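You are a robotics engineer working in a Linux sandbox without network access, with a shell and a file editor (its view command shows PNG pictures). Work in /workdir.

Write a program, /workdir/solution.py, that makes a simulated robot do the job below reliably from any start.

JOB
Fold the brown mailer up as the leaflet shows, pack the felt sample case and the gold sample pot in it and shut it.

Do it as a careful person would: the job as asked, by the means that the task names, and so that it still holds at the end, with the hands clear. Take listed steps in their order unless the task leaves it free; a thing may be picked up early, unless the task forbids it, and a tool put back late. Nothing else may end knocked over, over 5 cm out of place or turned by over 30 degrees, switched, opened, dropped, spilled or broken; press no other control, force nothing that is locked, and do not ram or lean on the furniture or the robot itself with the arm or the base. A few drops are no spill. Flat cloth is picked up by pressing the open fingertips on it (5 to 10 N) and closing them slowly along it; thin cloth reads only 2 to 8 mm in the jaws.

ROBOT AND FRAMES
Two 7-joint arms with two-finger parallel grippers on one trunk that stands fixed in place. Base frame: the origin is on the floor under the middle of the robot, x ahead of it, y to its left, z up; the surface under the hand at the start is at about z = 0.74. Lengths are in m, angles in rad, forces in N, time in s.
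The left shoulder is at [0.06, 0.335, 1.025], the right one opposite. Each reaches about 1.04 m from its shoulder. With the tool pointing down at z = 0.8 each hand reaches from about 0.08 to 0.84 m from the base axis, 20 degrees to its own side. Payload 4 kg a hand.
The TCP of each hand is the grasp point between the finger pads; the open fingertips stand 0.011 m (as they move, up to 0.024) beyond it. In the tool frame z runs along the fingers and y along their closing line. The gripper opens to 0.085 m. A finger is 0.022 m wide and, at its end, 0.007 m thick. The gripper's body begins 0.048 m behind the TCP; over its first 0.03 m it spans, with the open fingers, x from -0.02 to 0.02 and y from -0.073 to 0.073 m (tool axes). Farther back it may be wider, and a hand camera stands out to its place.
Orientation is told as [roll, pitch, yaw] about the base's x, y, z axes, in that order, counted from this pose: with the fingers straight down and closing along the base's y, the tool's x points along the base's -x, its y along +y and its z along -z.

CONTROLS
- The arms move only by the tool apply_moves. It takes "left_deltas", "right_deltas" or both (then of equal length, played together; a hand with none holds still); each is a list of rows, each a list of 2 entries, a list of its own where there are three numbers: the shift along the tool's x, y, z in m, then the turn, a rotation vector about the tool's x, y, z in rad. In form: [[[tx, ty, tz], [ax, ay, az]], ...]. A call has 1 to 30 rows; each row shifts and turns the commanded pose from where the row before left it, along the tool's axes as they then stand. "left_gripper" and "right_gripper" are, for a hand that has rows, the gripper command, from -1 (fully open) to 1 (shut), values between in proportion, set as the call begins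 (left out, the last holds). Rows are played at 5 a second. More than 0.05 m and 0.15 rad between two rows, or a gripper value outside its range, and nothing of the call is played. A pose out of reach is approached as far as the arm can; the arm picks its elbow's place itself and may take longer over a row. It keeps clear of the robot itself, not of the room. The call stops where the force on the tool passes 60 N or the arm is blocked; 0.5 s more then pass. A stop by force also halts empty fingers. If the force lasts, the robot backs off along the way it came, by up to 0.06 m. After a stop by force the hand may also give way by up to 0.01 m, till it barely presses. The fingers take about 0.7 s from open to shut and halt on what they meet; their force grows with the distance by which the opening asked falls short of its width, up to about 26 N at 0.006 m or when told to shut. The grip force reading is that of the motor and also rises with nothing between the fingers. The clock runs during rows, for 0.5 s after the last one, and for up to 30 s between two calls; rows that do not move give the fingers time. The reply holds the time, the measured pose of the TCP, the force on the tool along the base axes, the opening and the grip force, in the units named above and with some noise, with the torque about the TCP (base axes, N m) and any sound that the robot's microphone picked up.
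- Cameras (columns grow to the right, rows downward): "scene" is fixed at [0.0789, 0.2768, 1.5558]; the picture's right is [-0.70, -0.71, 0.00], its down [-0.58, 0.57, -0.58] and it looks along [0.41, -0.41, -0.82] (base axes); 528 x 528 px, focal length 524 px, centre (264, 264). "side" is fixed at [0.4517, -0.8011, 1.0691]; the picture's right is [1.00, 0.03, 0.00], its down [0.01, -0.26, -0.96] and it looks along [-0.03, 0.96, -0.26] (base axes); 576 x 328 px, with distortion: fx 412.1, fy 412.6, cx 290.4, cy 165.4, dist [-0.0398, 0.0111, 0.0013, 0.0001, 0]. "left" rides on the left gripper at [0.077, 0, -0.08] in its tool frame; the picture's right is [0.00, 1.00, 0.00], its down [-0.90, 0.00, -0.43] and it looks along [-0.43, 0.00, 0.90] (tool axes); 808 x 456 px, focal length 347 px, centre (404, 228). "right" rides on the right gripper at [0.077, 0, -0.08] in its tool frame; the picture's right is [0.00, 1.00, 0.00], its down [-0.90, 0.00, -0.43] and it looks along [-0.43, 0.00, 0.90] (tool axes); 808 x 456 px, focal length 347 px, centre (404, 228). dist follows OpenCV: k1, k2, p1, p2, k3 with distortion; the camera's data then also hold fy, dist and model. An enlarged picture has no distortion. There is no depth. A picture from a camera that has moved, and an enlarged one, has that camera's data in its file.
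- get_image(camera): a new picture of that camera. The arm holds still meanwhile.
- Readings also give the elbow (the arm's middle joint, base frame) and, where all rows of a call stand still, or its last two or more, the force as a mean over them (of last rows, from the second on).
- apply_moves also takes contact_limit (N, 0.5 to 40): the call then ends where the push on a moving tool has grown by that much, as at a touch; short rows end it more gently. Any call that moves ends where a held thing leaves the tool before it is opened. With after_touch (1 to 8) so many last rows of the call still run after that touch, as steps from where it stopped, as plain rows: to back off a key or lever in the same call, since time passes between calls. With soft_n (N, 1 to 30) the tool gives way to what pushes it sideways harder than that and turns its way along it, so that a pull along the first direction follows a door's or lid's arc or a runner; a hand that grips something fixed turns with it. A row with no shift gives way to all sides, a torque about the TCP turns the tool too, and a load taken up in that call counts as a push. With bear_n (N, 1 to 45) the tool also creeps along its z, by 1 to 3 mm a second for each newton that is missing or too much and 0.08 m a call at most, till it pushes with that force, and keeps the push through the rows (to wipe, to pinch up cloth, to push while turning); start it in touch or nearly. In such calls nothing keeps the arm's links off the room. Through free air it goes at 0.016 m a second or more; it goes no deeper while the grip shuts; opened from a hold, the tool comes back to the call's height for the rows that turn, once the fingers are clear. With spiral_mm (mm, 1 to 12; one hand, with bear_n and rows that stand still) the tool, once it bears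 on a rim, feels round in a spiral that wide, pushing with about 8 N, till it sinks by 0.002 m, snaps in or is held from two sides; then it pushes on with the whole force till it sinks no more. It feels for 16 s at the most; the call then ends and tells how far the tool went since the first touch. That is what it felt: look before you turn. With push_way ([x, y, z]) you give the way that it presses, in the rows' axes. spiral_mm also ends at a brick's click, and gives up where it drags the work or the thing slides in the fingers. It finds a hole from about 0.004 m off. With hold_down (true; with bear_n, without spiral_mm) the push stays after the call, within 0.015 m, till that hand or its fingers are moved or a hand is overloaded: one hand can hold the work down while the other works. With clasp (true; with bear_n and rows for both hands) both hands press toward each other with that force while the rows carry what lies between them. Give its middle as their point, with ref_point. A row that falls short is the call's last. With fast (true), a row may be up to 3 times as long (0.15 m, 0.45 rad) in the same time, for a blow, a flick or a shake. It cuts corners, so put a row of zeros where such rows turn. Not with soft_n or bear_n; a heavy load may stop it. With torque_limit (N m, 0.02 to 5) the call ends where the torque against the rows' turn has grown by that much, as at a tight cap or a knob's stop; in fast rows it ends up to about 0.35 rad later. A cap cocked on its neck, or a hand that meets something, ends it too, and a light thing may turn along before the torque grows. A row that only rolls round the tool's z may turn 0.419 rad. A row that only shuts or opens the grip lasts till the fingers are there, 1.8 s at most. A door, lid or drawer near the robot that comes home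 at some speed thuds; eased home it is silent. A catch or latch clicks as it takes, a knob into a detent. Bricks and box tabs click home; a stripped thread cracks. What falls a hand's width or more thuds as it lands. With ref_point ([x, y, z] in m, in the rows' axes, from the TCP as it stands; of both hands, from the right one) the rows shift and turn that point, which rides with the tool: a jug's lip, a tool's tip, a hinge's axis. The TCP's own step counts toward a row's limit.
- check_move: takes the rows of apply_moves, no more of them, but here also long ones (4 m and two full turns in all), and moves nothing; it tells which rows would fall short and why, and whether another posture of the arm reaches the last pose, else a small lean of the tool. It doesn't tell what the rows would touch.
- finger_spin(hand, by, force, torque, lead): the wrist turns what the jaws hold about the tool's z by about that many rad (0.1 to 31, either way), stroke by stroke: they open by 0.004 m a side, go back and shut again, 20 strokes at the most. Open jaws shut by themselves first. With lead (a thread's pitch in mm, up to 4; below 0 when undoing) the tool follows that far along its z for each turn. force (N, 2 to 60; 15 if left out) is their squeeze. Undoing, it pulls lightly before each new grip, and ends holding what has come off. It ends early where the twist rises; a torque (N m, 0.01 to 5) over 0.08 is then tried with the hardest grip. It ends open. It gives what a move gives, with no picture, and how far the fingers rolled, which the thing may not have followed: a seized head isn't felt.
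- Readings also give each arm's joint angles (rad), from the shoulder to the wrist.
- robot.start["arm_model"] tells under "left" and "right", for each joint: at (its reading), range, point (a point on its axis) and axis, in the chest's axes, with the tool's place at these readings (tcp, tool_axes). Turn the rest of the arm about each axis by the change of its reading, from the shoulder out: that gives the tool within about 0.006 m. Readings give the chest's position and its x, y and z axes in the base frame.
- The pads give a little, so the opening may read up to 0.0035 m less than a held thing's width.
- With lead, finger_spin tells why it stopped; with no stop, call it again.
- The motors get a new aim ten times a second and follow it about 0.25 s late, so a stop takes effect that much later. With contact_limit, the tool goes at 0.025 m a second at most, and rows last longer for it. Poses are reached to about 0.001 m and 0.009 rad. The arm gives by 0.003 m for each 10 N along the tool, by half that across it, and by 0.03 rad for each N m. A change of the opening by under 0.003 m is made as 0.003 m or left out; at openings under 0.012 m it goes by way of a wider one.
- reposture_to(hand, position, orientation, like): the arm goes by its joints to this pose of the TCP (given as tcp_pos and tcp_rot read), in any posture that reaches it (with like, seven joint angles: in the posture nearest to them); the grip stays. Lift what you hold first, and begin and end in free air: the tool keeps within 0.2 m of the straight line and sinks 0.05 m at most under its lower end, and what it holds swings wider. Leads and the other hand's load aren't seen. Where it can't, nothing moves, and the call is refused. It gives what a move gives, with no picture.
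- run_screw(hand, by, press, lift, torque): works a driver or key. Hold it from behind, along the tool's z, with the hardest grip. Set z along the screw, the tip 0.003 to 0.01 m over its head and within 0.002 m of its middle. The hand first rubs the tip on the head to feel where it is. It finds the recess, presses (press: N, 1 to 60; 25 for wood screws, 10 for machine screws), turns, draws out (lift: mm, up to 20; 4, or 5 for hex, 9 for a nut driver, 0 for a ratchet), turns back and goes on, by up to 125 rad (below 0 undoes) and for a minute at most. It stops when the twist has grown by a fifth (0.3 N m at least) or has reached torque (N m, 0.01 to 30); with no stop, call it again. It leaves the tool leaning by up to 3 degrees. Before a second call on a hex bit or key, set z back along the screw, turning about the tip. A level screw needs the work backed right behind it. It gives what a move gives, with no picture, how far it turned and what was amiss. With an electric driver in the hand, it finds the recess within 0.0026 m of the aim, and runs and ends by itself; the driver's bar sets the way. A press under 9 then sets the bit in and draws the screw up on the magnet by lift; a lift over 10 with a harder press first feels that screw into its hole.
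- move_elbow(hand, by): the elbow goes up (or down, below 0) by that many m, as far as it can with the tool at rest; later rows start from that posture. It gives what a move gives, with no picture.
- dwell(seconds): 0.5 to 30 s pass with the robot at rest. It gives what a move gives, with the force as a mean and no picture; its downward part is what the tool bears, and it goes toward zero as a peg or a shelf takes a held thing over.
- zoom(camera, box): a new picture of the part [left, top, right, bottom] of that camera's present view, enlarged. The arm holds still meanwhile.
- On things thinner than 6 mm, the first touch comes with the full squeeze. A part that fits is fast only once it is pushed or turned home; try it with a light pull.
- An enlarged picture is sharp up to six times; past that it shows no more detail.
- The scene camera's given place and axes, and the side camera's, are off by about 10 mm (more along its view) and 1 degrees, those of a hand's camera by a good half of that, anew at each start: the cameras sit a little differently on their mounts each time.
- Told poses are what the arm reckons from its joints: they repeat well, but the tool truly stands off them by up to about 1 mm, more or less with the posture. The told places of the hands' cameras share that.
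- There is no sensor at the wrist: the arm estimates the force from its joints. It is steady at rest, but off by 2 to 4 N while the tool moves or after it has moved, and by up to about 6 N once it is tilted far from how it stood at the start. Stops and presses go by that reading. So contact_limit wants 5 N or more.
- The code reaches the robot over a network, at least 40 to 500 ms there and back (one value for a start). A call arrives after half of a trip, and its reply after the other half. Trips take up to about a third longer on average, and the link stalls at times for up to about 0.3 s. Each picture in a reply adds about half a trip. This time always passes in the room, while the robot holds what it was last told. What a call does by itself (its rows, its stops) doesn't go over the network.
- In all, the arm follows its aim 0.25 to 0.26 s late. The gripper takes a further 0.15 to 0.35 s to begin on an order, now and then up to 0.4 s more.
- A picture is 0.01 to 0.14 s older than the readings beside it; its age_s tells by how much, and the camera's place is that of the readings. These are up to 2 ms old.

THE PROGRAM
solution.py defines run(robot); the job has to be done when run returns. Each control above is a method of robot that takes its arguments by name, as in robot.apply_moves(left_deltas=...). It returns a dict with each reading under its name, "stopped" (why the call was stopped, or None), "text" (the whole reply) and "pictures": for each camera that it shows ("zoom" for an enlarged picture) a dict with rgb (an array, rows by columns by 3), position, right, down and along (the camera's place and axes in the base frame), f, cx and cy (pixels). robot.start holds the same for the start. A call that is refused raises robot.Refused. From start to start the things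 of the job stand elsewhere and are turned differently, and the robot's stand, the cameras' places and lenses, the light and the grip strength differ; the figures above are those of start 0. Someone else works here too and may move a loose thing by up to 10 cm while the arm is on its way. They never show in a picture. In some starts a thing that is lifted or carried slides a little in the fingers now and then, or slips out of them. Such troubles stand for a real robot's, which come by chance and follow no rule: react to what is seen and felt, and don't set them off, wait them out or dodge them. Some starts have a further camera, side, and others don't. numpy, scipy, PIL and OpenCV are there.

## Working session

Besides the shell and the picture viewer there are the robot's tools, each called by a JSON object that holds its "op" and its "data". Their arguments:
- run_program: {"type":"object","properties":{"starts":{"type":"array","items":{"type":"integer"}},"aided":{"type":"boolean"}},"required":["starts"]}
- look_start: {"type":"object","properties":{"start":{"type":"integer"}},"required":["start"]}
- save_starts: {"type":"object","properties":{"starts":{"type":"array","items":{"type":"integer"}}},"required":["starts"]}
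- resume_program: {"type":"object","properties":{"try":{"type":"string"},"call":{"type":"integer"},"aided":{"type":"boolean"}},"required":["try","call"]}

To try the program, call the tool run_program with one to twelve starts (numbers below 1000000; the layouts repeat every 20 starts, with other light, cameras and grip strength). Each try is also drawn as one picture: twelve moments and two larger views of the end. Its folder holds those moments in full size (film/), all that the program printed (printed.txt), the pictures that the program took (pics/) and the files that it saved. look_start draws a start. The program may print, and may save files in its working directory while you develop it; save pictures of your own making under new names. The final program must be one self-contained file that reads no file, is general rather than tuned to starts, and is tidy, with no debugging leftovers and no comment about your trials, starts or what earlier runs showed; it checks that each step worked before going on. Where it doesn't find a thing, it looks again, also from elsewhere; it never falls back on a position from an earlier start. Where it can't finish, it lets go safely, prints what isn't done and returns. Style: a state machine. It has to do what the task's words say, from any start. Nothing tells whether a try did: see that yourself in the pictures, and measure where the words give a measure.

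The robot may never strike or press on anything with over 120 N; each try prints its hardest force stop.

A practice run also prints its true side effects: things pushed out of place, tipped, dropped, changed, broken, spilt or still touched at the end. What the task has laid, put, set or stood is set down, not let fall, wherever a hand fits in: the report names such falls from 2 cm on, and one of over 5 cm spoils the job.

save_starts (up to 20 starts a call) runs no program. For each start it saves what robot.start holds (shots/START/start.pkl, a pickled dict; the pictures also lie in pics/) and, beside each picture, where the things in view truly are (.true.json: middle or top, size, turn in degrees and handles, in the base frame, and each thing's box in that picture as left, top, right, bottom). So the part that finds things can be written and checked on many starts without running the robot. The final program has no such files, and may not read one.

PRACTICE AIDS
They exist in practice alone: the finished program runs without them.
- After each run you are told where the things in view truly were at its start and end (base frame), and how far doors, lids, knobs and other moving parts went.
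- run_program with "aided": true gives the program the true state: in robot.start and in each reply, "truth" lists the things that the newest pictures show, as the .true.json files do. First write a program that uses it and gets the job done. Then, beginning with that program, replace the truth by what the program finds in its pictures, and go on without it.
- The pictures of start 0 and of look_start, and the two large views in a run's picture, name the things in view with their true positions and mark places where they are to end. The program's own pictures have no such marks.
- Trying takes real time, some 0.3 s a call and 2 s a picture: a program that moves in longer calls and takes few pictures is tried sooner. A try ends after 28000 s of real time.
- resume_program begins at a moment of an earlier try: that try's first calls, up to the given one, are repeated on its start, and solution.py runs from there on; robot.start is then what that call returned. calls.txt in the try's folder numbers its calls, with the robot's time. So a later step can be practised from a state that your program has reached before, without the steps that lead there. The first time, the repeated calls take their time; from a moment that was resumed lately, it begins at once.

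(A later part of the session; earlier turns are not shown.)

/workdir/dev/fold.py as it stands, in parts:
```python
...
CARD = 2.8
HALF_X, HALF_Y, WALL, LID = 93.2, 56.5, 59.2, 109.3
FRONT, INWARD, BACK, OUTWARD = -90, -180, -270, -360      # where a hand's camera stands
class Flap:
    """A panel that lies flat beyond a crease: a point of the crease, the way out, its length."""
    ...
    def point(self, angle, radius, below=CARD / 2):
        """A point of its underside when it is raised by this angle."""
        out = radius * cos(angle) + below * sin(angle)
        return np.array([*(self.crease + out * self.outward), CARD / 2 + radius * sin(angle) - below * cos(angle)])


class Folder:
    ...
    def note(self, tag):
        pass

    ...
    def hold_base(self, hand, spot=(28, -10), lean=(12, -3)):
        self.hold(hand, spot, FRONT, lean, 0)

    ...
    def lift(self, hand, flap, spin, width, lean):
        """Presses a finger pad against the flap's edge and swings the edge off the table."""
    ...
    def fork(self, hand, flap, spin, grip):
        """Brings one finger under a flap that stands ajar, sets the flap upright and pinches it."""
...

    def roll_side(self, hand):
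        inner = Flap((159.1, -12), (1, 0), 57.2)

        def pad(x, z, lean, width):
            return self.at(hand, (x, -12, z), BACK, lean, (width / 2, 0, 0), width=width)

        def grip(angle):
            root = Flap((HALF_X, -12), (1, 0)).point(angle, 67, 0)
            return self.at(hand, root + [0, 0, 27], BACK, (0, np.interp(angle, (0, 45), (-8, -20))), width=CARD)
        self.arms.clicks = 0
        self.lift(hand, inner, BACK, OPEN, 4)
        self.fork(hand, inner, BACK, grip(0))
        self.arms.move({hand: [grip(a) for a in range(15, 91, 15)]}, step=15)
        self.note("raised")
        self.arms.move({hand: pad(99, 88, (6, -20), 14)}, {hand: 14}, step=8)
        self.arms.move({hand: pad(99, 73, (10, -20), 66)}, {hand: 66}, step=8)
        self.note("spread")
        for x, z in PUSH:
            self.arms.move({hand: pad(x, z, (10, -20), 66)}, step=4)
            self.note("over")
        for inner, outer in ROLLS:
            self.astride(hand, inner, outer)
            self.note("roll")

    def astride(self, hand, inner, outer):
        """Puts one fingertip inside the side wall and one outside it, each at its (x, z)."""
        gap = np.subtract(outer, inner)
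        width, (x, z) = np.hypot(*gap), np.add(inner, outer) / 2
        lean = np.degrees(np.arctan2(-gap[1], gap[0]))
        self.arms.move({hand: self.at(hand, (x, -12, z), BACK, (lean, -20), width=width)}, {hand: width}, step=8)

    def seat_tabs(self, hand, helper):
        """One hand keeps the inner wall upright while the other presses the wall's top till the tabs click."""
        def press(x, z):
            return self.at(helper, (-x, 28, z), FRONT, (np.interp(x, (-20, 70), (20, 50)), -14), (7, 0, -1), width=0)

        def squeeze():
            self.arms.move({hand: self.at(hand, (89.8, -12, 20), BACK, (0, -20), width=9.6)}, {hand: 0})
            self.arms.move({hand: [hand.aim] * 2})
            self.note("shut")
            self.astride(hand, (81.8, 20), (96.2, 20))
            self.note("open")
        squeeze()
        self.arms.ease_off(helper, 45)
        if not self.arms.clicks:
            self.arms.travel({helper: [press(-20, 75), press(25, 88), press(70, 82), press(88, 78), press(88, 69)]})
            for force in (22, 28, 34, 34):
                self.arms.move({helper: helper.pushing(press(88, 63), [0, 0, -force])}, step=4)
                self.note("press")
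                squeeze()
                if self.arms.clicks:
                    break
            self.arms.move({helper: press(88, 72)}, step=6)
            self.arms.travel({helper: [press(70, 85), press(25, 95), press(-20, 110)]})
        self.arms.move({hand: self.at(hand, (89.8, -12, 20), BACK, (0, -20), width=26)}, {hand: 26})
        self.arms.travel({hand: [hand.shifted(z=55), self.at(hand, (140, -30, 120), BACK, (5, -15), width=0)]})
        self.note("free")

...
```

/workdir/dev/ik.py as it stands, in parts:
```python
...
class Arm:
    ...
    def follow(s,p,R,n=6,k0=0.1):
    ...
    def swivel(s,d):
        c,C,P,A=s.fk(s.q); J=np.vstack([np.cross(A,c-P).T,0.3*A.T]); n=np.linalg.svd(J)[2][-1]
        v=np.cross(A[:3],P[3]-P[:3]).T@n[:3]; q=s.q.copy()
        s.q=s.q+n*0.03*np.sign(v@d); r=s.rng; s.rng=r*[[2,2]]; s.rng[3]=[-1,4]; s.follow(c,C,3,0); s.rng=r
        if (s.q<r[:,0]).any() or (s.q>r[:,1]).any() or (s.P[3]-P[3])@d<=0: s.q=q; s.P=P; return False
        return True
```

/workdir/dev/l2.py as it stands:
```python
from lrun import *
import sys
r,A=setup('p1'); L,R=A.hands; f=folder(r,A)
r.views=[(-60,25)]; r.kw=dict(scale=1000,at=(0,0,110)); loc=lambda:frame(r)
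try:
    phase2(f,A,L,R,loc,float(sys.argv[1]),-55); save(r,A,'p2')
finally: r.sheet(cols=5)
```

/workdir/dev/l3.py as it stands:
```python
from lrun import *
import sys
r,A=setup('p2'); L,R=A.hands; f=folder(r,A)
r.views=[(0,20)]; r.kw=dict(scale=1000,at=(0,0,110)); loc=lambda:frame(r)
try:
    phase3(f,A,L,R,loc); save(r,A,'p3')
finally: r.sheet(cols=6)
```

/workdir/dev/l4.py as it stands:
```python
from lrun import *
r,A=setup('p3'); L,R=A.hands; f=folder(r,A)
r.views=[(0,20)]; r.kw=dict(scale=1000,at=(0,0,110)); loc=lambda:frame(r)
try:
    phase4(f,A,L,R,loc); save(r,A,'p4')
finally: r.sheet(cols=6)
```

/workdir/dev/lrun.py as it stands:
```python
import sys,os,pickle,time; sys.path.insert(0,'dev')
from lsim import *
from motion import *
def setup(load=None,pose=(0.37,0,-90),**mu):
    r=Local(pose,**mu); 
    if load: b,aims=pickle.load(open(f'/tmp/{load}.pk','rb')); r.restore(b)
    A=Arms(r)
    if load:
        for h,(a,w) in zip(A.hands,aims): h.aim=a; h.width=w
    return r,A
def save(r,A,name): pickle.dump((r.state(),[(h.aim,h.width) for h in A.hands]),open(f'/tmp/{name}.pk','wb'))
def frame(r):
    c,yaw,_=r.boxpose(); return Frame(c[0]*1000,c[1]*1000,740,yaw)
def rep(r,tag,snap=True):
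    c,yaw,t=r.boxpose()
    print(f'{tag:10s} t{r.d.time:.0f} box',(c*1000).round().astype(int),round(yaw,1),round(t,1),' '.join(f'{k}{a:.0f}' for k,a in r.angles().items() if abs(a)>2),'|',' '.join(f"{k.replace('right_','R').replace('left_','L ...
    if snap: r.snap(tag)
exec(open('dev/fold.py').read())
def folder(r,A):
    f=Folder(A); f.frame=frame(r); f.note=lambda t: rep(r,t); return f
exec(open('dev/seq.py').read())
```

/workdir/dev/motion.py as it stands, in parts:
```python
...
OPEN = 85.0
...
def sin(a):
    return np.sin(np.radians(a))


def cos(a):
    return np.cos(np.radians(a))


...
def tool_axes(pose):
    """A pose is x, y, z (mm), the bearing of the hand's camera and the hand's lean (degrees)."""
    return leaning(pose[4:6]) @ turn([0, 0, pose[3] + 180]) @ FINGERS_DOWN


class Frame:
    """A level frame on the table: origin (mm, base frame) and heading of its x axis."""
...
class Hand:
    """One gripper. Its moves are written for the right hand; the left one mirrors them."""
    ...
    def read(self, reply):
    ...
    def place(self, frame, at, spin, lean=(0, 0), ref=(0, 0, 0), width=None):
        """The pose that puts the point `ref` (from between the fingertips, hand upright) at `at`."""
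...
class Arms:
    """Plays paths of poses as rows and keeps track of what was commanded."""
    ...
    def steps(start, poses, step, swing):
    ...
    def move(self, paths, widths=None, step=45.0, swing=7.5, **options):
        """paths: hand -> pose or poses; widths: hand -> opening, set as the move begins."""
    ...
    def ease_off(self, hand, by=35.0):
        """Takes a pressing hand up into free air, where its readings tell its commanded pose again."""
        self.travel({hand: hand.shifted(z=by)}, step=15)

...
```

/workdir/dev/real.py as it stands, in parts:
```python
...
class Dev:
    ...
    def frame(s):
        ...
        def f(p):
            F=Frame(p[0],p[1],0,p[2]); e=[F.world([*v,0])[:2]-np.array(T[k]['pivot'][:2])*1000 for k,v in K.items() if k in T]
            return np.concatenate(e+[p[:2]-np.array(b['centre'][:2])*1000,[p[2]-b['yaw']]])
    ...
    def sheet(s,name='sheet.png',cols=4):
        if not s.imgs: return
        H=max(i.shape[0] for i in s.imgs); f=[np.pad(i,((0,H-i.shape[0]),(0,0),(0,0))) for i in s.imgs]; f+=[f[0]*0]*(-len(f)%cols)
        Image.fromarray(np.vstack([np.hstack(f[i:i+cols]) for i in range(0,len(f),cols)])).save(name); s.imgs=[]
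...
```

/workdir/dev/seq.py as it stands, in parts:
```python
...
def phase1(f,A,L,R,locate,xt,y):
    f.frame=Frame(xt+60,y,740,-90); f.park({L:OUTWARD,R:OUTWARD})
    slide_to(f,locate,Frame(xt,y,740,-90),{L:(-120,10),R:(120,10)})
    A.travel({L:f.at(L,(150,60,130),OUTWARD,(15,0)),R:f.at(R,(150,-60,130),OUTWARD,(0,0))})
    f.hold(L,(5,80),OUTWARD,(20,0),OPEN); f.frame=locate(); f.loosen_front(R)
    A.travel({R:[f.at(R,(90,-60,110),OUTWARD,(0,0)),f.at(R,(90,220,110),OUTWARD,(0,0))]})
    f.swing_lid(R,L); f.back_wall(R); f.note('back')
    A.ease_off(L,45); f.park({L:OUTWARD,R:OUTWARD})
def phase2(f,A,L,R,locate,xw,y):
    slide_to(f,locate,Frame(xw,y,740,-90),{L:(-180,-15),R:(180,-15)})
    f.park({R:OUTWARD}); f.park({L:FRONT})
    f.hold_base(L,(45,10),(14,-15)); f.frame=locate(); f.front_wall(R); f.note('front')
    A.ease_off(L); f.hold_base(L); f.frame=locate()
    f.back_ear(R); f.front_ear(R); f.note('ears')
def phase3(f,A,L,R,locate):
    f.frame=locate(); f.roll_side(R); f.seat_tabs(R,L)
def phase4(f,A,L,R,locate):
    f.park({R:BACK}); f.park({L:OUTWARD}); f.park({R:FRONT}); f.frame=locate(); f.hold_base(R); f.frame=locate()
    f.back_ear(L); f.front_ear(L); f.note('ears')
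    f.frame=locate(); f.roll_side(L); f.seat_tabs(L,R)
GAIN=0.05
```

```bash
cd /workdir; python3 - <<'E'
s=open('dev/fold.py').read()
a=s.index("    def roll_side(self"); b=s.index("    def seat_tabs(self")
s=s[:a]+'''    def roll_side(self, hand):
        outer, inner = Flap((HALF_X, -12), (1, 0)), Flap((159.1, -12), (1, 0), 57.2)

        def grip(angle, radius, up, lean=0):
            at = outer.point(angle, radius, 0) + up * np.array([sin(lean), 0, cos(lean)])
            return self.at(hand, at, BACK, (lean, np.interp(angle, (0, 45), (-8, -20))), width=CARD)
        self.arms.clicks = 0
        self.lift(hand, inner, BACK, OPEN, 4)
        self.fork(hand, inner, BACK, grip(0, 66, 27))
        self.arms.move({hand: [grip(a, 67, 27) for a in range(15, 91, 15)]}, step=15)
        self.note("raised")
        self.arms.move({}, {hand: 8})
        self.arms.move({hand: [hand.aim] * 2 + [grip(90, 59.1, DEEP)]}, step=8)
        self.arms.move({hand: [hand.aim] * 3}, {hand: 0})
        self.note("regrip")
        self.arms.move({hand: [grip(a, 59.1, DEEP, -0.15 * (90 - a)) for a in range(78, 29, -12)]}, step=10)
        self.note("bent")
        self.arms.move({hand: [hand.aim] * 2 + [grip(55, 59.1, 25), grip(55, 59.1, 75)]}, {hand: 40}, step=20)
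        self.note("let go")
        self.arms.move({hand: self.at(hand, (165, -12, 125), BACK, (35, -20), width=52)}, {hand: 52})
        for inner, outer in ROLLS:
            self.astride(hand, inner, outer)
            self.note("roll")

    def astride(self, hand, inner, outer):
        """Puts one fingertip inside the side wall and one outside it, each at its (x, z)."""
        gap = np.subtract(outer, inner)
        width, (x, z) = np.hypot(*gap), np.add(inner, outer) / 2
        lean = np.degrees(np.arctan2(-gap[1], gap[0]))
        self.arms.move({hand: self.at(hand, (x, -12, z), BACK, (lean, -20), width=width)}, {hand: width}, step=10)

'''+s[b:]
a=s.index("PUSH =")
s=s[:a]+'''DEEP = 3.5
ROLLS = (((150, 68), (190, 35)), ((105, 70), (145, 37)), ((58, 74), (98, 41)), ((56, 58), (96, 42)), ((66, 38), (95, 34)), ((76, 24), (95, 24)), ((82, 20), (94.6, 20)))
'''
open('dev/fold.py','w').write(s)
s=open('dev/seq.py').read()
s=s.replace("f.hold_base(L,(45,10),(14,-15))","f.hold_base(L,(50,21),(14,-17))").replace("A.ease_off(L); f.hold_base(L); f.frame=locate()\n","A.ease_off(L); f.hold_base(L,HOLD,HLEAN); f.frame=locate()\n").replace("f.hold_base(R);","f.hold_base(R,HOLD,HLEAN);")
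s+="HOLD,HLEAN=(35,-10),(14,-3)\n"
open('dev/seq.py','w').write(s)
E
sed -i 's/r.views=\[(0,20)\]; r.kw=dict(scale=1000,at=(0,0,110))/r.views=[(0,8)]; r.kw=dict(scale=1800,at=(90,0,70))/; s/cols=6/cols=5/' dev/l3.py
(python3 dev/l2.py 455 | cut -c1-220;  python3 dev/l3.py | cut -c1-220 | head -24) 2>&1 | sed 's/ box / /'
```

```text
slid       t90 [453 -55 741] -90.7 0.0 front27 back83 tuck15 rbe-45 lbe-45 | Lpad0:lin=10 Lpad1:lin=9 Rpad0:rin=9 Rpad1:rin=9 
behind     t104 [453 -55 741] -90.6 0.0 front27 back83 tuck15 rbe-45 lbe-45 | Rpad0:rin=3 Rpad1:rin=3 Lpad0:lin=1 Lpad1:lin=1 Lpad0:base=32 
creased    t113 [455 -56 741] -90.3 0.0 front162 back83 tuck15 rfe-90 rbe-45 lfe-90 lbe-45 | Lpad0:base=33 Rback1:front=3 Rpad1:front=38 
front      t115 [455 -56 741] -90.3 0.0 front88 back83 tuck15 rfe-45 rbe-45 lfe-45 lbe-45 | Lpad0:base=33 Rpad1:front=28 Rback1:front=1 
ear        t129 [453 -57 741] -91.4 0.0 front87 back84 tuck15 rfe-45 rbe135 lfe-45 lbe-45 | Lpad0:base=34 Rback0:rbe=11 Lblock:lid=0 Rpad0:rbe=7 Rpad1:rbe=2 
ear        t138 [453 -56 741] -91.4 0.0 front83 back85 tuck15 rfe135 rbe72 lfe-45 lbe-44 | Lpad0:base=33 Rpad1:rbe=1 Rpad0:rbe=1 Rfoll0:rfe=1 Rpad0:rfe=1 Rpad1:rfe=2 Rback1:rfe=2 Rfoll1:rfe=3 Rknuckle1:rfe=2 
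ears       t139 [453 -56 741] -91.4 0.0 front83 back86 tuck15 rfe71 rbe72 lfe-45 lbe-44 | Lpad0:base=33 Rknuckle1:rfe=2 Rfoll1:rfe=2 Rback1:rfe=1 
lifted     t146 [453 -55 741] -91.4 0.0 front84 back85 tuck15 rfe72 rbe72 rin62 lfe-45 lbe-44 | Lpad0:base=33 Rpad0:table=16 Rpad0:rin=9 Rpad1:rfe=0 
pinched    t151 [453 -55 741] -91.4 0.0 front84 back84 tuck15 rfe72 rbe72 rout3 rtop9 rin77 lfe-45 lbe-44 | Lpad0:base=33 Rpad0:rin=11 Rpad1:rin=20 
raised     t154 [451 -56 741] -92.2 0.0 front83 back83 tuck15 rfe89 rbe89 rout89 rtop-5 rin7 lfe-45 lbe-43 | Lpad0:base=35 Rpad0:rin=24 Rpad1:rin=20 
regrip     t157 [452 -55 741] -92.1 0.0 front83 back83 tuck15 rfe81 rbe81 rout49 rtop13 rin77 lfe-45 lbe-44 | Lpad0:base=35 Rpad0:rin=50 Rpad1:rin=17 
bent       t160 [452 -53 741] -92.0 0.0 front84 back84 tuck15 rfe72 rbe72 rin99 lfe-45 lbe-44 | Lpad0:base=38 Rpad0:rin=37 Rpad1:rin=22 
let go     t162 [452 -53 741] -91.6 0.0 front83 back83 tuck15 rfe79 rbe78 rout42 rin51 lfe-45 lbe-44 | Lpad0:base=39 Rpad0:rin=36 Rpad1:rin=29 Rknuckle0:rin=1 
roll       t166 [453 -52 741] -91.0 0.0 front83 back83 tuck15 rfe79 rbe78 rout42 rin51 lfe-45 lbe-44 | Lpad0:base=38 
roll       t167 [453 -52 741] -90.7 0.0 front83 back83 tuck15 rfe84 rbe84 rout61 rtop7 rin88 lfe-45 lbe-44 | Lpad0:base=38 Rpad1:rin=5 
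roll       t169 [454 -52 741] -90.4 0.0 front83 back83 tuck15 rfe88 rbe88 rout84 rtop7 rin84 lfe-45 lbe-44 | Lpad0:base=38 Rpad1:rin=5 
roll       t170 [454 -51 741] -90.1 0.0 front83 back84 tuck15 rfe88 rbe89 rout84 rtop10 rin105 lfe-45 lbe-44 | Lpad0:base=39 Rpad1:rin=3 
roll       t171 [454 -51 741] -89.9 0.0 front84 back84 tuck15 rfe89 rbe89 rout88 rtop9 rin137 lfe-45 lbe-44 | Lpad0:base=38 Rpad1:rin=4 Rpad0:rout=6 
roll       t172 [454 -51 741] -89.9 0.0 front85 back85 tuck15 rfe90 rbe90 rout90 rtop32 rin136 lfe-44 lbe-44 | Lpad0:base=37 Rpad1:rin=6 
roll       t172 [454 -51 741] -89.9 0.0 front85 back85 tuck15 rfe90 rbe90 rout90 rtop47 rin129 lfe-44 lbe-44 | Lpad0:base=37 Rpad1:rin=6 
shut       t174 [454 -52 741] -90.1 0.0 front83 back84 tuck15 rfe90 rbe90 rout90 rtop50 rin129 lfe-44 lbe-44 | Lpad0:base=35 Rpad1:rin=46 Rpad0:rout=31 
open       t175 [454 -52 741] -90.1 0.0 front83 back84 tuck15 rfe90 rbe90 rout90 rtop46 rin129 lfe-44 lbe-44 | Lpad0:base=36 Rpad0:rout=24 Rpad1:rin=34 
press      t180 [454 -57 741] -90.0 0.0 front83 back84 tuck15 rfe89 rbe89 rout89 rtop97 rin79 lfe-44 lbe-44 | Lpad0:base=26 Rpad1:rin=2 Rpad0:rout=3 Lpad0:rtop=13 Lpad0:rin=9 Lpad1:rtop=3 
shut       t182 [456 -57 741] -91.3 0.0 front83 back84 tuck15 rfe89 rbe89 rout89 rtop92 rin89 lfe-44 lbe-44 | Rpad0:rout=26 Lpad0:rtop=7 Lpad1:rtop=5 Lpad0:rin=12 Rpad1:rin=26 
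open       t182 [456 -57 743] -91.3 1.2 front83 back84 tuck15 rfe89 rbe89 rout89 rtop91 rin89 lfe-44 lbe-44 | Rpad0:rout=27 Lpad0:rtop=4 Lpad1:rtop=4 Lpad0:rin=12 Rpad1:rin=24 Lpad1:rin=5 
press      t183 [456 -57 744] -91.4 1.5 front83 back84 tuck15 rfe89 rbe89 rout89 rtop92 rin89 lfe-44 lbe-44 | Rpad0:rout=2 Lpad0:rin=11 Lpad1:rin=10 
shut       t185 [456 -59 741] -91.4 0.1 front83 back84 tuck15 rfe89 rbe89 rout89 rtop91 rin89 lfe-44 lbe-44 | Rpad0:rout=32 Lpad0:rin=11 Lpad1:rin=13 Lpad1:rtop=3 Rpad1:rin=23 
open       t185 [456 -59 744] -91.5 1.5 front83 back84 tuck15 rfe89 rbe89 rout89 rtop91 rin90 lfe-44 lbe-44 | Rpad0:rout=32 Lpad1:rtop=3 Lpad1:rin=14 Rpad1:rin=23 
press      t186 [462 -60 742] -95.1 0.3 front83 back84 tuck15 rfe89 rbe89 rout89 rtop91 rin90 lfe-44 lbe-44 | Rpad0:rout=5 Lpad1:rin=17 
shut       t188 [457 -60 741] -91.9 0.0 front84 back85 tuck15 rfe89 rbe90 rout90 rtop91 rin90 lfe-45 lbe-44 | Rpad0:rout=29 Lpad1:rin=10 Rpad1:rin=21 
open       t188 [470 -61 741] -100.4 0.0 front84 back85 tuck15 rfe89 rbe89 rout89 rtop90 rin90 lfe-45 lbe-44 | Rpad0:rout=29 Lpad1:rin=8 Rpad1:rin=18 Rknuckle1:rin=0 
```

View /workdir/t.png

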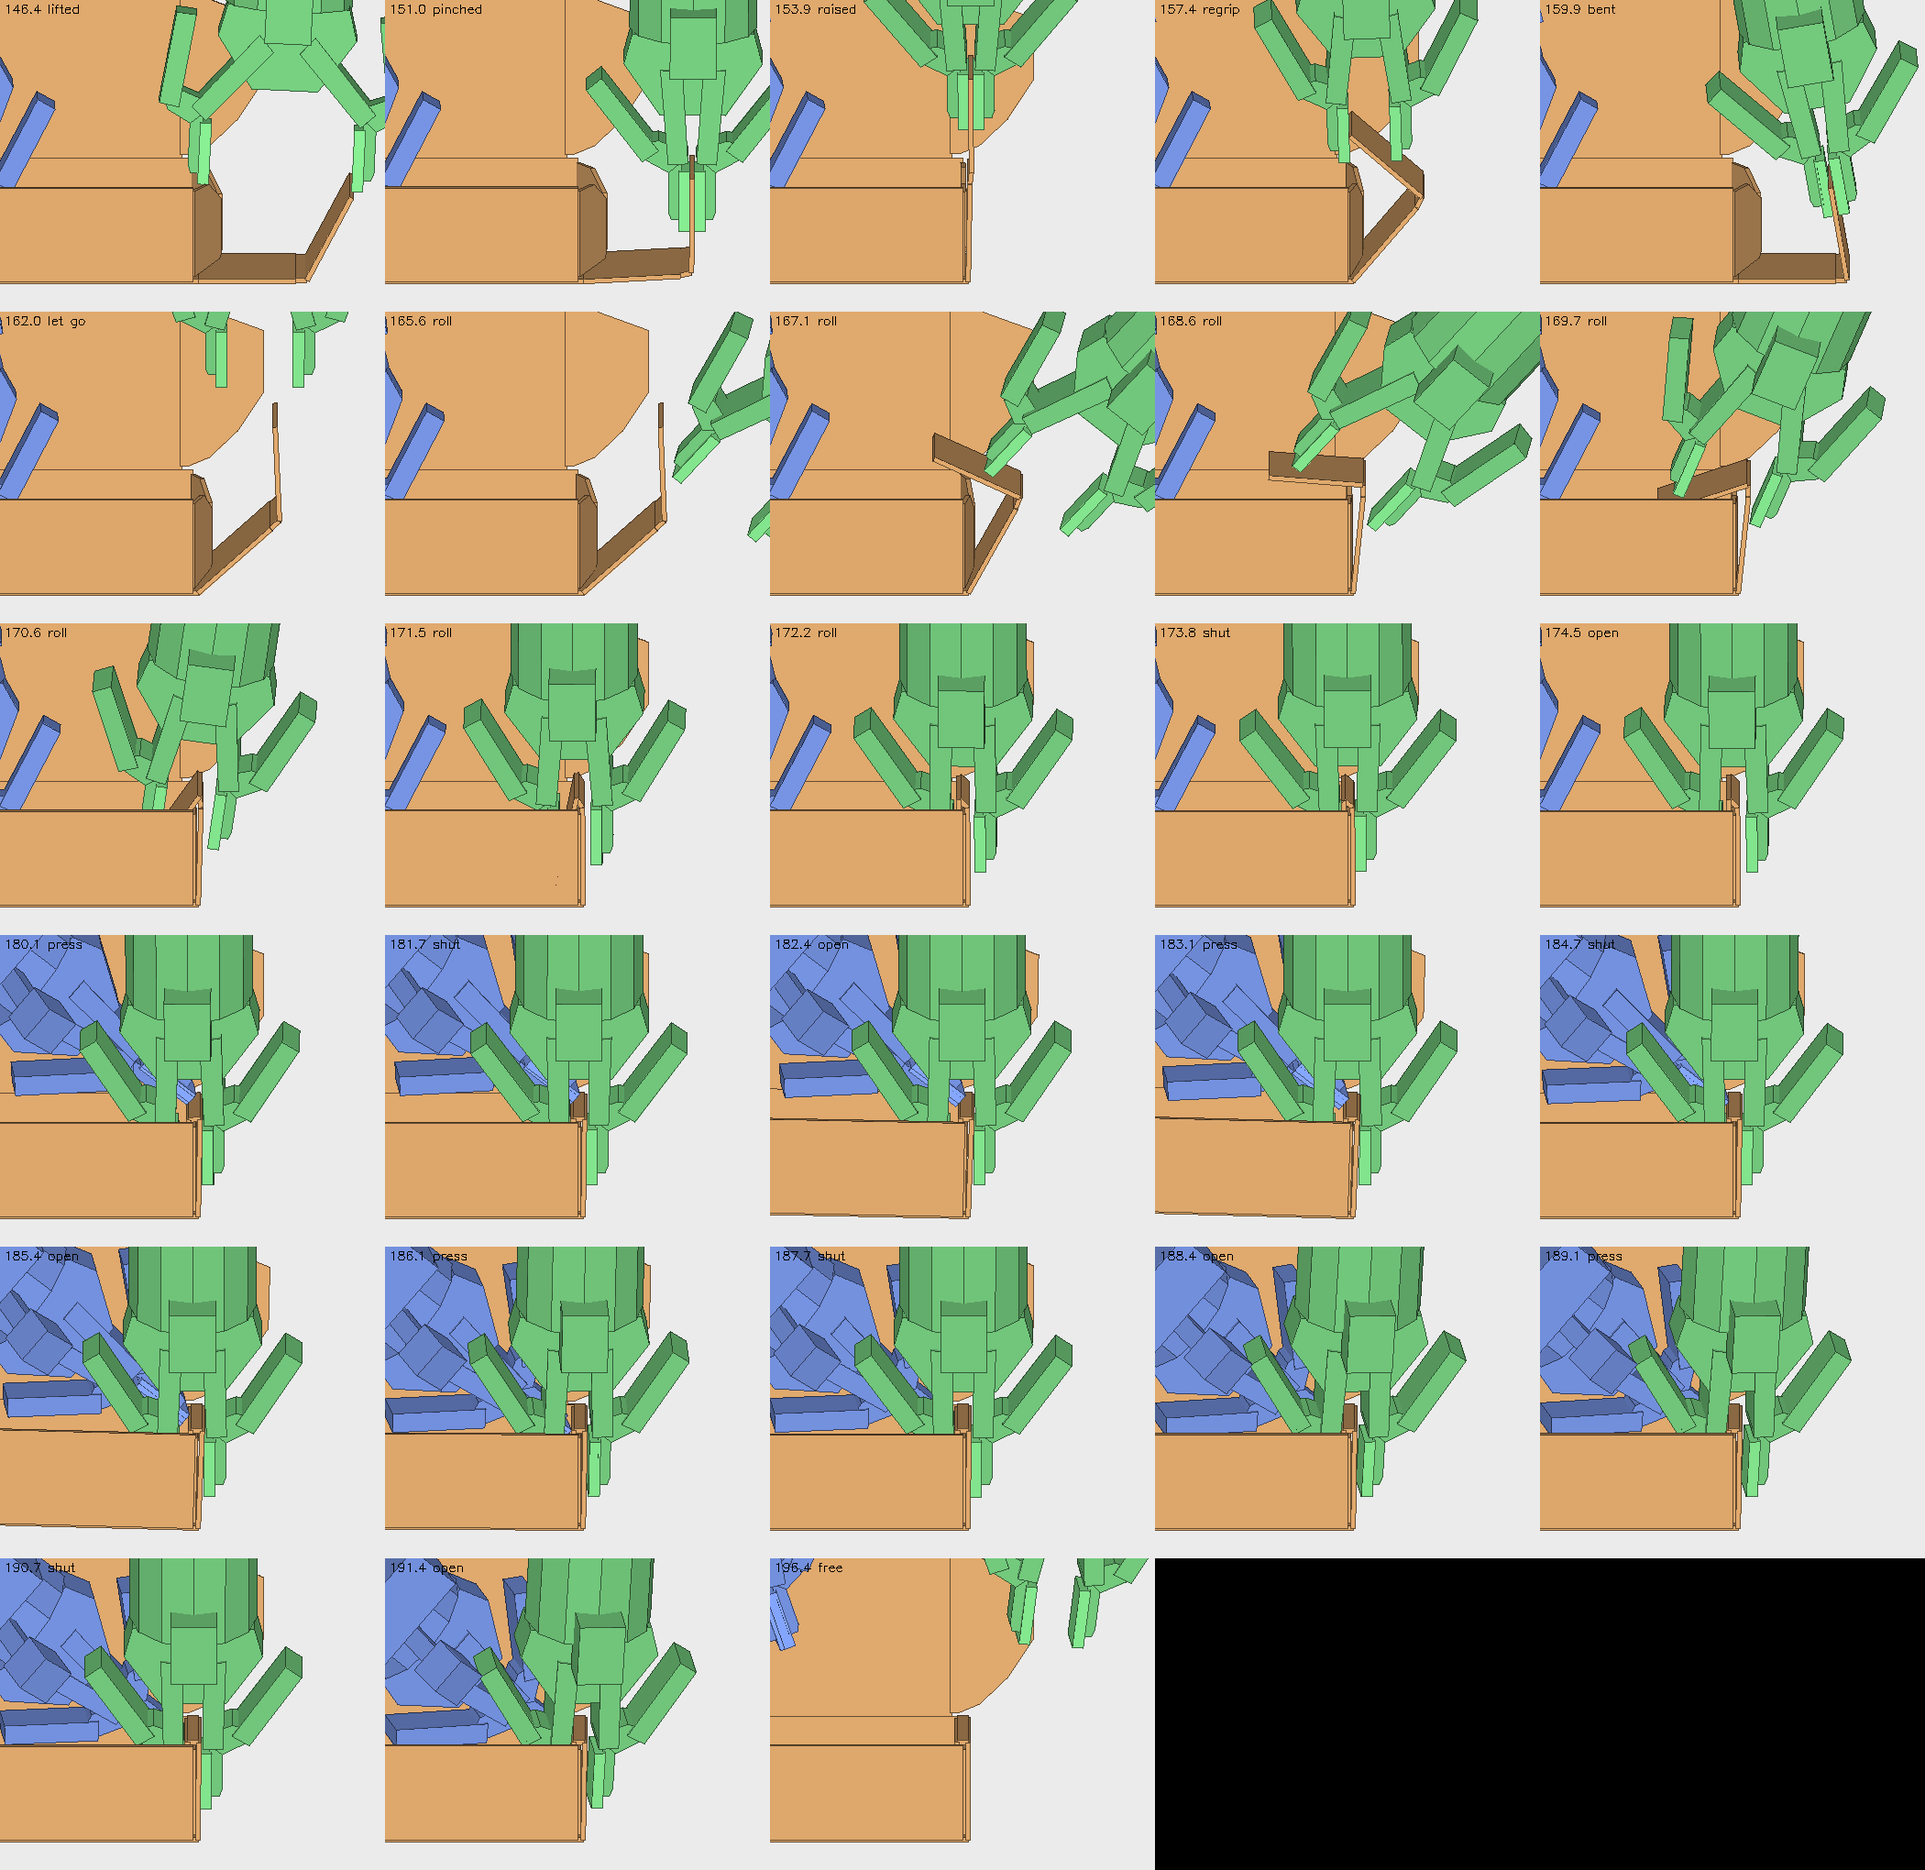

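```bash
cd /workdir; python3 - <<'E'
s=open('dev/fold.py').read()
s=s.replace('''        self.arms.move({hand: [grip(a, 67, 27) for a in range(15, 91, 15)]}, step=15)
''','''        self.arms.move({hand: [grip(a, 67, 27, max(0, a - 60) * 0.6) for a in range(15, 91, 15)]}, step=15)
''')
s=s.replace("[hand.aim] * 2 + [grip(90, 59.1, DEEP)]}, step=8)","[hand.aim] * 2 + [grip(90, 67, 8, 18), grip(90, 59.1, DEEP, 4)]}, step=6)")
s=s.replace("self.arms.move({}, {hand: 8})","self.arms.move({}, {hand: 12})")
open('dev/fold.py','w').write(s)
E
python3 dev/l3.py | cut -c1-220 | head -18 | sed 's/ box / /; s/tuck1. //; s/lfe-4. lbe-4. //'
```

```text
lifted     t146 [453 -55 741] -91.4 0.0 front84 back85 rfe72 rbe72 rin62 | Lpad0:base=33 Rpad0:table=16 Rpad0:rin=9 Rpad1:rfe=0 
pinched    t151 [453 -55 741] -91.4 0.0 front84 back84 rfe72 rbe72 rout3 rtop9 rin77 | Lpad0:base=33 Rpad0:rin=11 Rpad1:rin=20 
raised     t154 [452 -56 741] -92.0 0.0 front83 back83 rfe89 rbe89 rout88 rtop-7 rin-9 | Lpad0:base=35 Rpad0:rin=24 Rpad1:rin=23 
regrip     t158 [453 -55 741] -91.3 0.0 front84 back84 rfe89 rbe89 rout88 | Lpad0:base=39 Rpad0:rin=18 Rpad1:rin=22 Rknuckle1:rin=4 Rpad0:rtop=13 Rpad1:rtop=9 
bent       t160 [453 -56 741] -91.3 0.0 front83 back83 rfe74 rbe73 rout31 rtop59 rin10 | Lpad0:base=35 Rpad0:rtop=16 Rpad1:rtop=29 Rpad0:rin=13 Rpad1:rin=6 Rpad1:rout=11 
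let go     t162 [453 -55 741] -90.8 0.0 front83 back83 rfe78 rbe78 rout41 rtop27 rin33 | Lpad0:base=38 Rpad0:rtop=15 Rpad1:rtop=24 Rpad0:rin=12 Rpad1:rin=1 Rpad1:rout=1 
roll       t166 [454 -54 741] -89.9 0.0 front83 back83 rfe78 rbe78 rout41 rtop27 rin32 | Lpad0:base=39 
roll       t168 [455 -54 741] -89.6 0.0 front83 back83 rfe83 rbe82 rout55 rtop46 rin54 | Lpad0:base=38 Rpad1:rin=4 
roll       t169 [455 -53 741] -89.3 0.0 front83 back83 rfe88 rbe88 rout82 rtop42 rin50 | Lpad0:base=37 Rpad1:rin=3 Rpad0:rout=3 
roll       t170 [455 -53 741] -89.1 0.0 front83 back84 rfe88 rbe89 rout84 rtop51 rin62 | Lpad0:base=37 Rpad0:rout=5 Rpad1:rin=4 
roll       t171 [455 -53 741] -88.9 0.0 front84 back84 rfe89 rbe89 rout86 rtop68 rin77 | Lpad0:base=37 Rpad1:rin=4 Rpad0:rout=7 
roll       t172 [455 -53 741] -88.9 0.0 front84 back85 rfe89 rbe89 rout88 rtop71 rin97 | Lpad0:base=38 Rpad1:rin=4 Rpad0:rout=12 
roll       t173 [455 -53 741] -88.8 0.0 front84 back85 rfe89 rbe89 rout89 rtop70 rin107 | Lpad0:base=37 Rpad1:rin=4 Rpad0:rout=3 
shut       t174 [455 -53 741] -89.1 0.0 front84 back85 rfe90 rbe90 rout90 rtop58 rin122 | Lpad0:base=36 Rpad1:rin=22 Rpad0:rout=25 
open       t175 [455 -53 741] -89.1 0.0 front84 back85 rfe89 rbe89 rout89 rtop63 rin113 | Lpad0:base=36 Rpad0:rout=18 Rpad1:rin=24 
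press      t181 [455 -56 741] -89.1 0.0 front84 back85 rfe89 rbe89 rout89 rtop97 rin78 | Lpad0:base=25 Rpad1:rin=3 Rpad0:rout=2 Lpad0:rtop=18 
shut       t182 [458 -56 741] -91.0 0.0 front84 back85 rfe89 rbe89 rout89 rtop91 rin90 | Rpad0:rout=25 Lpad0:rtop=20 Rpad1:rin=27 
open       t183 [458 -56 741] -91.1 0.0 front84 back85 rfe89 rbe89 rout90 rtop91 rin90 | Rpad0:rout=26 Lpad0:rtop=19 Rpad1:rin=26 
```

```bash
cd /workdir; python3 - <<'E'
s=open('dev/fold.py').read()
s=s.replace('''        squeeze()
        self.arms.ease_off(helper, 45)
''','''        for width, z in ((17, 18), (15, 13), (13, 8)):
            if not self.arms.clicks:
                self.arms.move({hand: self.at(hand, (86, -12, z), BACK, (-7, -20), (-width / 2, 0, 0), width=width)}, {hand: width}, step=2)
                self.note("nudge")
        self.astride(hand, (81.8, 20), (96.2, 20))
        self.arms.ease_off(helper, 45)
''')
s=s.replace("((76, 24), (95, 24)), ((82, 20), (94.6, 20)))","((76, 26), (95, 26)))")
open('dev/fold.py','w').write(s)
s=open('dev/seq.py').read()
s=s.replace("GAIN=0.05","GAIN=0.05 if 'Local' in globals() else 0.25")
open('dev/seq.py','w').write(s)
E
cat > dev/t1.py <<'E'
def trial(d,f,A,L,R):
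    d.half=200; F=d.frame(); pot=np.array(d.T['gold sample pot']['centre'])*1000
    y=max(-55,pot[1]+(295 if 330<pot[0]<520 else 250))
    phase1(f,A,L,R,d.frame,345,y); d.sheet('s1.png')
    d.half=130
    phase2(f,A,L,R,d.frame,455,y); d.sheet('s2.png')
    phase3(f,A,L,R,d.frame); d.sheet('s3.png')
    phase4(f,A,L,R,d.frame)
E
(python3 dev/l3.py | cut -c1-220 | tail -n +11 | head -12; python3 dev/l4.py | cut -c1-250) | sed 's/ box / /; s/tuck1. //; s/lfe-4. lbe-4. //'; cat dev/motion.py dev/fold.py dev/seq.py dev/real.py dev/t1.py > solution.py
```

```text
roll       t171 [455 -53 741] -88.9 0.0 front84 back84 rfe89 rbe89 rout86 rtop68 rin77 | Lpad0:base=37 Rpad1:rin=4 Rpad0:rout=7 
roll       t172 [455 -53 741] -88.9 0.0 front84 back85 rfe89 rbe89 rout88 rtop71 rin96 | Lpad0:base=38 Rpad1:rin=3 Rpad0:rout=5 
nudge      t173 [455 -53 741] -88.8 0.0 front84 back85 rfe89 rbe89 rout89 rtop70 rin110 | Lpad0:base=37 Rpad1:rin=5 Rpad0:rout=2 
nudge      t175 [455 -53 741] -88.8 0.0 front84 back85 rfe89 rbe89 rout90 rtop69 rin112 | Lpad0:base=36 Rpad1:rin=9 Rknuckle0:rout=4 
nudge      t176 [455 -53 741] -88.9 0.0 front84 back85 rfe90 rbe90 rout90 rtop68 rin112 | Lpad0:base=35 Rknuckle0:rout=9 Rpad1:rin=10 
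press      t182 [456 -56 741] -89.0 0.0 front84 back85 rfe89 rbe89 rout89 rtop97 rin78 | Lpad0:base=38 Rknuckle0:rout=7 Rpad1:rin=9 Rpad0:rout=2 Lpad0:rtop=19 
shut       t184 [459 -56 741] -91.0 0.0 front84 back85 rfe89 rbe89 rout89 rtop91 rin90 | Rpad0:rout=27 Lpad0:rtop=20 Rpad1:rin=27 
open       t184 [459 -56 741] -91.1 0.0 front84 back85 rfe89 rbe89 rout90 rtop91 rin90 | Rpad0:rout=27 Lpad0:rtop=19 Rpad1:rin=27 
press      t185 [459 -56 741] -91.1 0.0 front84 back85 rfe90 rbe90 rout90 rtop91 rin90 | Lpad0:rtop=25 Lpad1:rtop=0 
shut       t187 [459 -56 741] -91.2 0.0 front84 back85 rfe89 rbe89 rout90 rtop91 rin89 | Lpad0:rtop=25 Lpad1:rtop=1 Rpad0:rout=27 Rpad1:rin=27 
open       t187 [459 -56 741] -91.2 0.0 front84 back85 rfe90 rbe90 rout90 rtop91 rin90 | Rpad0:rout=27 Lpad0:rtop=25 Lpad1:rtop=0 Rpad1:rin=27 
press      t188 [459 -56 741] -91.2 0.0 front84 back85 rfe90 rbe90 rout90 rtop92 rin89 | Lpad0:rtop=28 Lpad1:rtop=4 
ear        t219 [457 -58 742] -90.1 0.2 front85 back85 rfe89 rbe89 rout89 rtop91 rin89 lfe-44 lbe132 | Rcoup1:rtop=22 Rpad1:base=12 Rcoup1:rin=2 Lcoup1:lwing=1 Lback1:lbe=1 Lpad1:lbe=2 Lpad0:lbe=2 
ear        t228 [457 -61 741] -89.8 0.0 front84 back84 rfe89 rbe89 rout89 rtop91 rin90 lfe126 lbe70 | Rpad1:base=15 Lpad0:lbe=1 Rcoup1:rtop=21 Lpad1:lbe=1 Lfoll1:lfe=5 Lback1:lfe=1 Lknuckle0:lfe=4 Lpad1:lfe=1 Lpad0:lfe=2 Lback0:lfe=2 Lfoll
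ears       t229 [457 -61 741] -89.8 0.0 front84 back84 rfe89 rbe89 rout89 rtop91 rin90 lfe66 lbe70 | Rpad1:base=15 Lback0:lfe=1 Rcoup1:rtop=14 !Lelb=400 
lifted     t236 [457 -65 741] -89.7 0.0 front85 back84 rfe89 rbe89 rout89 rtop91 rin90 lfe66 lbe70 ltop3 lin56 | Rpad1:base=20 Rcoup1:rtop=13 Lpad1:table=8 Lpad1:lin=7 Lpad0:lfe=0 !Lelb=412 
pinched    t241 [457 -65 741] -89.6 0.0 front85 back84 rfe89 rbe89 rout89 rtop90 rin90 lfe66 lbe70 lout2 ltop9 lin78 | Rpad1:base=22 Rcoup1:rtop=8 Lpad1:lin=14 Lpad0:lin=33 !Lelb=468 
raised     t244 [456 -65 741] -88.9 0.1 front81 back83 rfe89 rbe89 rout89 rtop90 rin90 lfe89 lbe89 lout86 ltop-8 lin-6 | Rpad1:base=27 Rcoup1:rtop=7 Lpad0:lin=27 Lpad1:lin=25 !Lelb=361 
regrip     t248 [456 -65 741] -89.0 0.0 front81 back83 rfe89 rbe89 rout89 rtop90 rin90 lfe88 lbe89 lout85 | Rpad1:base=24 Rcoup1:rtop=8 Lpad0:lin=25 Lpad1:lin=15 Lknuckle0:lin=3 Lpad1:ltop=13 Lpad0:ltop=15 !Lelb=361 
bent       t250 [456 -65 741] -89.0 0.0 front81 back83 rfe89 rbe89 rout89 rtop90 rin90 lfe70 lbe72 lout29 ltop53 lin19 | Rpad1:base=23 Rcoup1:rtop=5 Lpad0:ltop=27 Lpad1:ltop=14 Lpad0:lin=11 Lpad1:lin=13 Lpad0:lout=17 
let go     t252 [456 -65 741] -89.0 0.0 front81 back82 rfe89 rbe89 rout89 rtop90 rin90 lfe72 lbe74 lout32 ltop24 lin35 | Rpad1:base=24 Rcoup1:rtop=6 Lpad0:ltop=27 Lpad1:ltop=11 Lpad0:lin=1 Lpad1:lin=13 
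roll       t256 [456 -66 741] -89.0 0.0 front81 back82 rfe89 rbe89 rout89 rtop90 rin90 lfe72 lbe73 lout33 ltop24 lin35 | Rpad1:base=24 Rcoup1:rtop=5 Lpad0:lin=1 !Lelb=592 
roll       t257 [456 -66 741] -88.9 0.0 front81 back82 rfe89 rbe89 rout89 rtop90 rin90 lfe82 lbe82 lout57 ltop40 lin55 | Rpad1:base=24 Rcoup1:rtop=4 Lpad0:lin=3 !Lelb=584 
roll       t259 [456 -66 741] -88.9 0.0 front81 back82 rfe89 rbe89 rout89 rtop90 rin90 lfe89 lbe89 lout86 ltop37 lin51 | Rpad1:base=24 Rcoup1:rtop=4 Lpad0:lin=3 !Lelb=540 
roll       t260 [456 -66 741] -88.9 0.0 front81 back82 rfe89 rbe89 rout89 rtop90 rin90 lfe89 lbe89 lout86 ltop48 lin65 | Rpad1:base=24 Rcoup1:rtop=4 Lpad0:lin=2 !Lelb=461 
roll       t261 [456 -66 741] -88.9 0.0 front81 back82 rfe89 rbe89 rout89 rtop90 rin90 lfe89 lbe89 lout86 ltop60 lin89 | Rpad1:base=25 Rcoup1:rtop=5 Lpad0:lin=4 Lpad1:lout=4 
roll       t262 [456 -66 741] -88.9 0.0 front82 back82 rfe89 rbe89 rout89 rtop90 rin90 lfe89 lbe89 lout89 ltop58 lin113 | Rpad1:base=26 Rcoup1:rtop=5 Lpad0:lin=4 
nudge      t263 [456 -65 741] -88.8 0.0 front82 back82 rfe89 rbe89 rout89 rtop91 rin90 lfe90 lbe90 lout90 ltop59 lin121 | Rpad1:base=25 Rcoup1:rtop=7 Lpad0:lin=7 
nudge      t264 [456 -64 741] -88.8 0.0 front82 back82 rfe89 rbe89 rout89 rtop91 rin90 lfe90 lbe90 lout90 ltop60 lin120 | Rpad1:base=21 Rcoup1:rtop=9 Lpad0:lin=23 
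nudge      t265 [456 -64 741] -88.8 0.0 front82 back82 rfe89 rbe89 rout89 rtop91 rin90 lfe90 lbe90 lout90 ltop59 lin121 | Rpad1:base=21 Rcoup1:rtop=7 Lpad0:lin=12 Lknuckle1:lout=3 
press      t272 [455 -61 741] -88.3 0.0 front82 back83 rfe90 rbe90 rout90 rtop90 rin90 lfe89 lbe89 lout89 ltop96 lin79 | Rpad1:base=22 Rcoup1:rtop=7 Lknuckle1:lout=1 Lpad0:lin=5 Lpad1:lout=2 Rpad1:lin=11 Rpad0:ltop=4 Rpad1:ltop=9 
shut       t273 [451 -60 741] -89.4 0.1 front83 back84 rfe90 rbe90 rout90 rtop90 rin90 lfe90 lbe90 lout90 ltop91 lin89 | Rpad0:ltop=5 Rpad1:ltop=5 Lpad0:lin=27 Rpad1:lin=10 Lpad1:lout=31 
open       t274 [451 -60 742] -89.3 0.3 front83 back84 rfe90 rbe90 rout90 rtop90 rin90 lfe89 lbe89 lout89 ltop91 lin89 | Lpad1:lout=30 Rpad0:ltop=5 Rpad1:ltop=5 Lpad0:lin=22 Rpad1:lin=13 Rpad0:lin=3 
press      t275 [452 -60 742] -89.2 0.7 front83 back84 rfe90 rbe90 rout90 rtop90 rin90 lfe89 lbe89 lout89 ltop92 lin89 | Lpad1:lout=2 Rpad0:ltop=1 Rpad1:ltop=1 Rpad0:lin=10 Rpad1:lin=11 
shut       t276 [450 -58 741] -89.2 0.0 front83 back84 rfe90 rbe90 rout90 rtop90 rin90 lfe89 lbe89 lout90 ltop91 lin90 | Lpad1:lout=31 Rpad0:lin=17 Rpad1:lin=10 Lpad0:lin=25 Rpad0:ltop=4 
open       t277 [453 -58 741] -87.7 0.1 front83 back85 rfe90 rbe90 rout90 rtop90 rin90 lfe89 lbe89 lout89 ltop91 lin90 | Lpad1:lout=30 Lpad0:lin=19 Rpad0:lin=16 
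press      t278 [463 -59 742] -81.6 0.4 front83 back85 rfe90 rbe90 rout90 rtop90 rin90 lfe89 lbe89 lout89 ltop91 lin90 | Lpad1:lout=2 Rpad0:lin=3 
shut       t279 [451 -58 741] -89.2 0.0 front83 back85 rfe90 rbe90 rout90 rtop90 rin90 lfe89 lbe90 lout90 ltop90 lin90 | Lpad1:lout=29 Rpad0:lin=12 Lknuckle0:lin=2 Lpad0:lin=20 
open       t280 [465 -58 741] -80.7 0.0 front83 back85 rfe90 rbe90 rout90 rtop90 rin90 lfe89 lbe89 lout89 ltop90 lin90 | Lpad1:lout=29 Lpad0:lin=17 Rpad0:lin=8 Lknuckle0:lin=0 
press      t281 [465 -58 741] -80.6 0.1 front83 back85 rfe90 rbe90 rout90 rtop90 rin90 lfe89 lbe89 lout89 ltop90 lin90 | Lpad1:lout=2 Lknuckle0:lin=0 Rpad0:lin=2 
shut       t282 [451 -58 741] -89.2 0.0 front83 back85 rfe90 rbe90 rout90 rtop90 rin90 lfe89 lbe90 lout90 ltop90 lin90 | Lpad1:lout=30 Lknuckle0:lin=0 Rpad0:lin=10 Lpad0:lin=27 
open       t283 [465 -58 741] -80.7 0.0 front84 back85 rfe90 rbe90 rout90 rtop90 rin90 lfe89 lbe89 lout89 ltop90 lin90 | Lpad1:lout=27 Lpad0:lin=19 Rpad0:lin=8 Lknuckle0:lin=1 
free       t288 [465 -59 741] -81.5 0.0 front84 back85 rfe90 rbe90 rout90 rtop90 rin90 lfe90 lbe90 lout90 ltop90 lin90 | Lpad1:lout=2 Lknuckle0:lin=1 Rpad0:lin=2 Lbump:Rcoup0=16 Lpad0:lin=0 !Lelb=383 
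```

```bash
cd /workdir; cat > dev/k3.py <<'E'
import sys; sys.path.insert(0,'dev')
from ik import *
from motion import *
H=Hand('left')
def go(a,p0,p1):
    m=0
    for p in Arms.steps(p0,[p1],45,7.5): e=a.follow(p[:3]/1000,tool_axes(p)); m=max(m,a.P[3][1])
    return m
for y in(-55,0):
  for ye in(0.30,0.22,0.15):
    a=Arm('left'); p0=np.array([489.6,301.7,1000.5,-180,0,0]); F=Frame(455,y,740,-90); p=H.place(F,(200,-60,150),-270,width=0)
    p1=np.array([450,50,1000,p[3],0,0]); go(a,p0,p1); go(a,p1,p); nat=a.P[3].copy()
    while a.P[3][1]>ye and a.swivel(np.array([0,-1.,0])): pass
    q=a.q.copy(); out=[]
    for at,lean,w in(((174,-12,0),(4,0),85),((190,-12,10),(12,0),60),((100,-12,90),(18,-20),0),((170,-12,70),(30,-20),48),((80,-12,58),(30,-20),48),((90,-12,20),(0,-20),10),((200,-60,150),(0,0),0)):
        n=H.place(F,at,-270,lean,width=w); out.append(round(go(a,p,n)*1000)); p=n
    print(y,ye,nat.round(2),q.round(2),out,a.q.round(2))
E
python3 dev/k3.py
```

```text
-55 0.3 [0.19 0.28 1.42] [ 0.43  0.34 -0.09  1.91  0.04  0.89 -0.54] [263, 304, 290, 413, 377, 253, 212] [ 0.92  0.36  0.56  1.93 -0.24  0.92 -0.25]
-55 0.22 [0.19 0.28 1.42] [ 0.87  0.36  0.49  1.93 -0.21  0.91 -0.28] [199, 235, 244, 450, 419, 288, 155] [ 1.21  0.46  0.98  1.94 -0.46  0.99 -0.01]
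-55 0.15 [0.19 0.28 1.42] [ 1.22  0.47  1.01  1.94 -0.47  0.99  0.  ] [129, 151, 190, 223, 204, 165, 349] [-0.06  0.45 -0.78  1.9  -2.75 -0.95  2.25]
0 0.3 [0.18 0.3  1.43] [ 0.32  0.29 -0.06  1.98  0.02  0.87 -0.39] [287, 340, 331, 488, 453, 317, 218] [ 0.94  0.34  0.74  2.01 -0.29  0.9  -0.05]
0 0.22 [0.18 0.3  1.43] [ 0.93  0.34  0.73  2.01 -0.29  0.9  -0.05] [197, 236, 311, 527, 507, 392, 422] [-0.41  0.53 -1.1   1.96 -2.57 -1.    2.18]
0 0.15 [0.18 0.3  1.43] [ 1.21  0.48  1.17  2.01 -0.52  1.    0.22] [130, 158, 193, 228, 208, 189, 393] [-0.32  0.45 -0.93  1.96 -2.7  -0.95  2.31]
```

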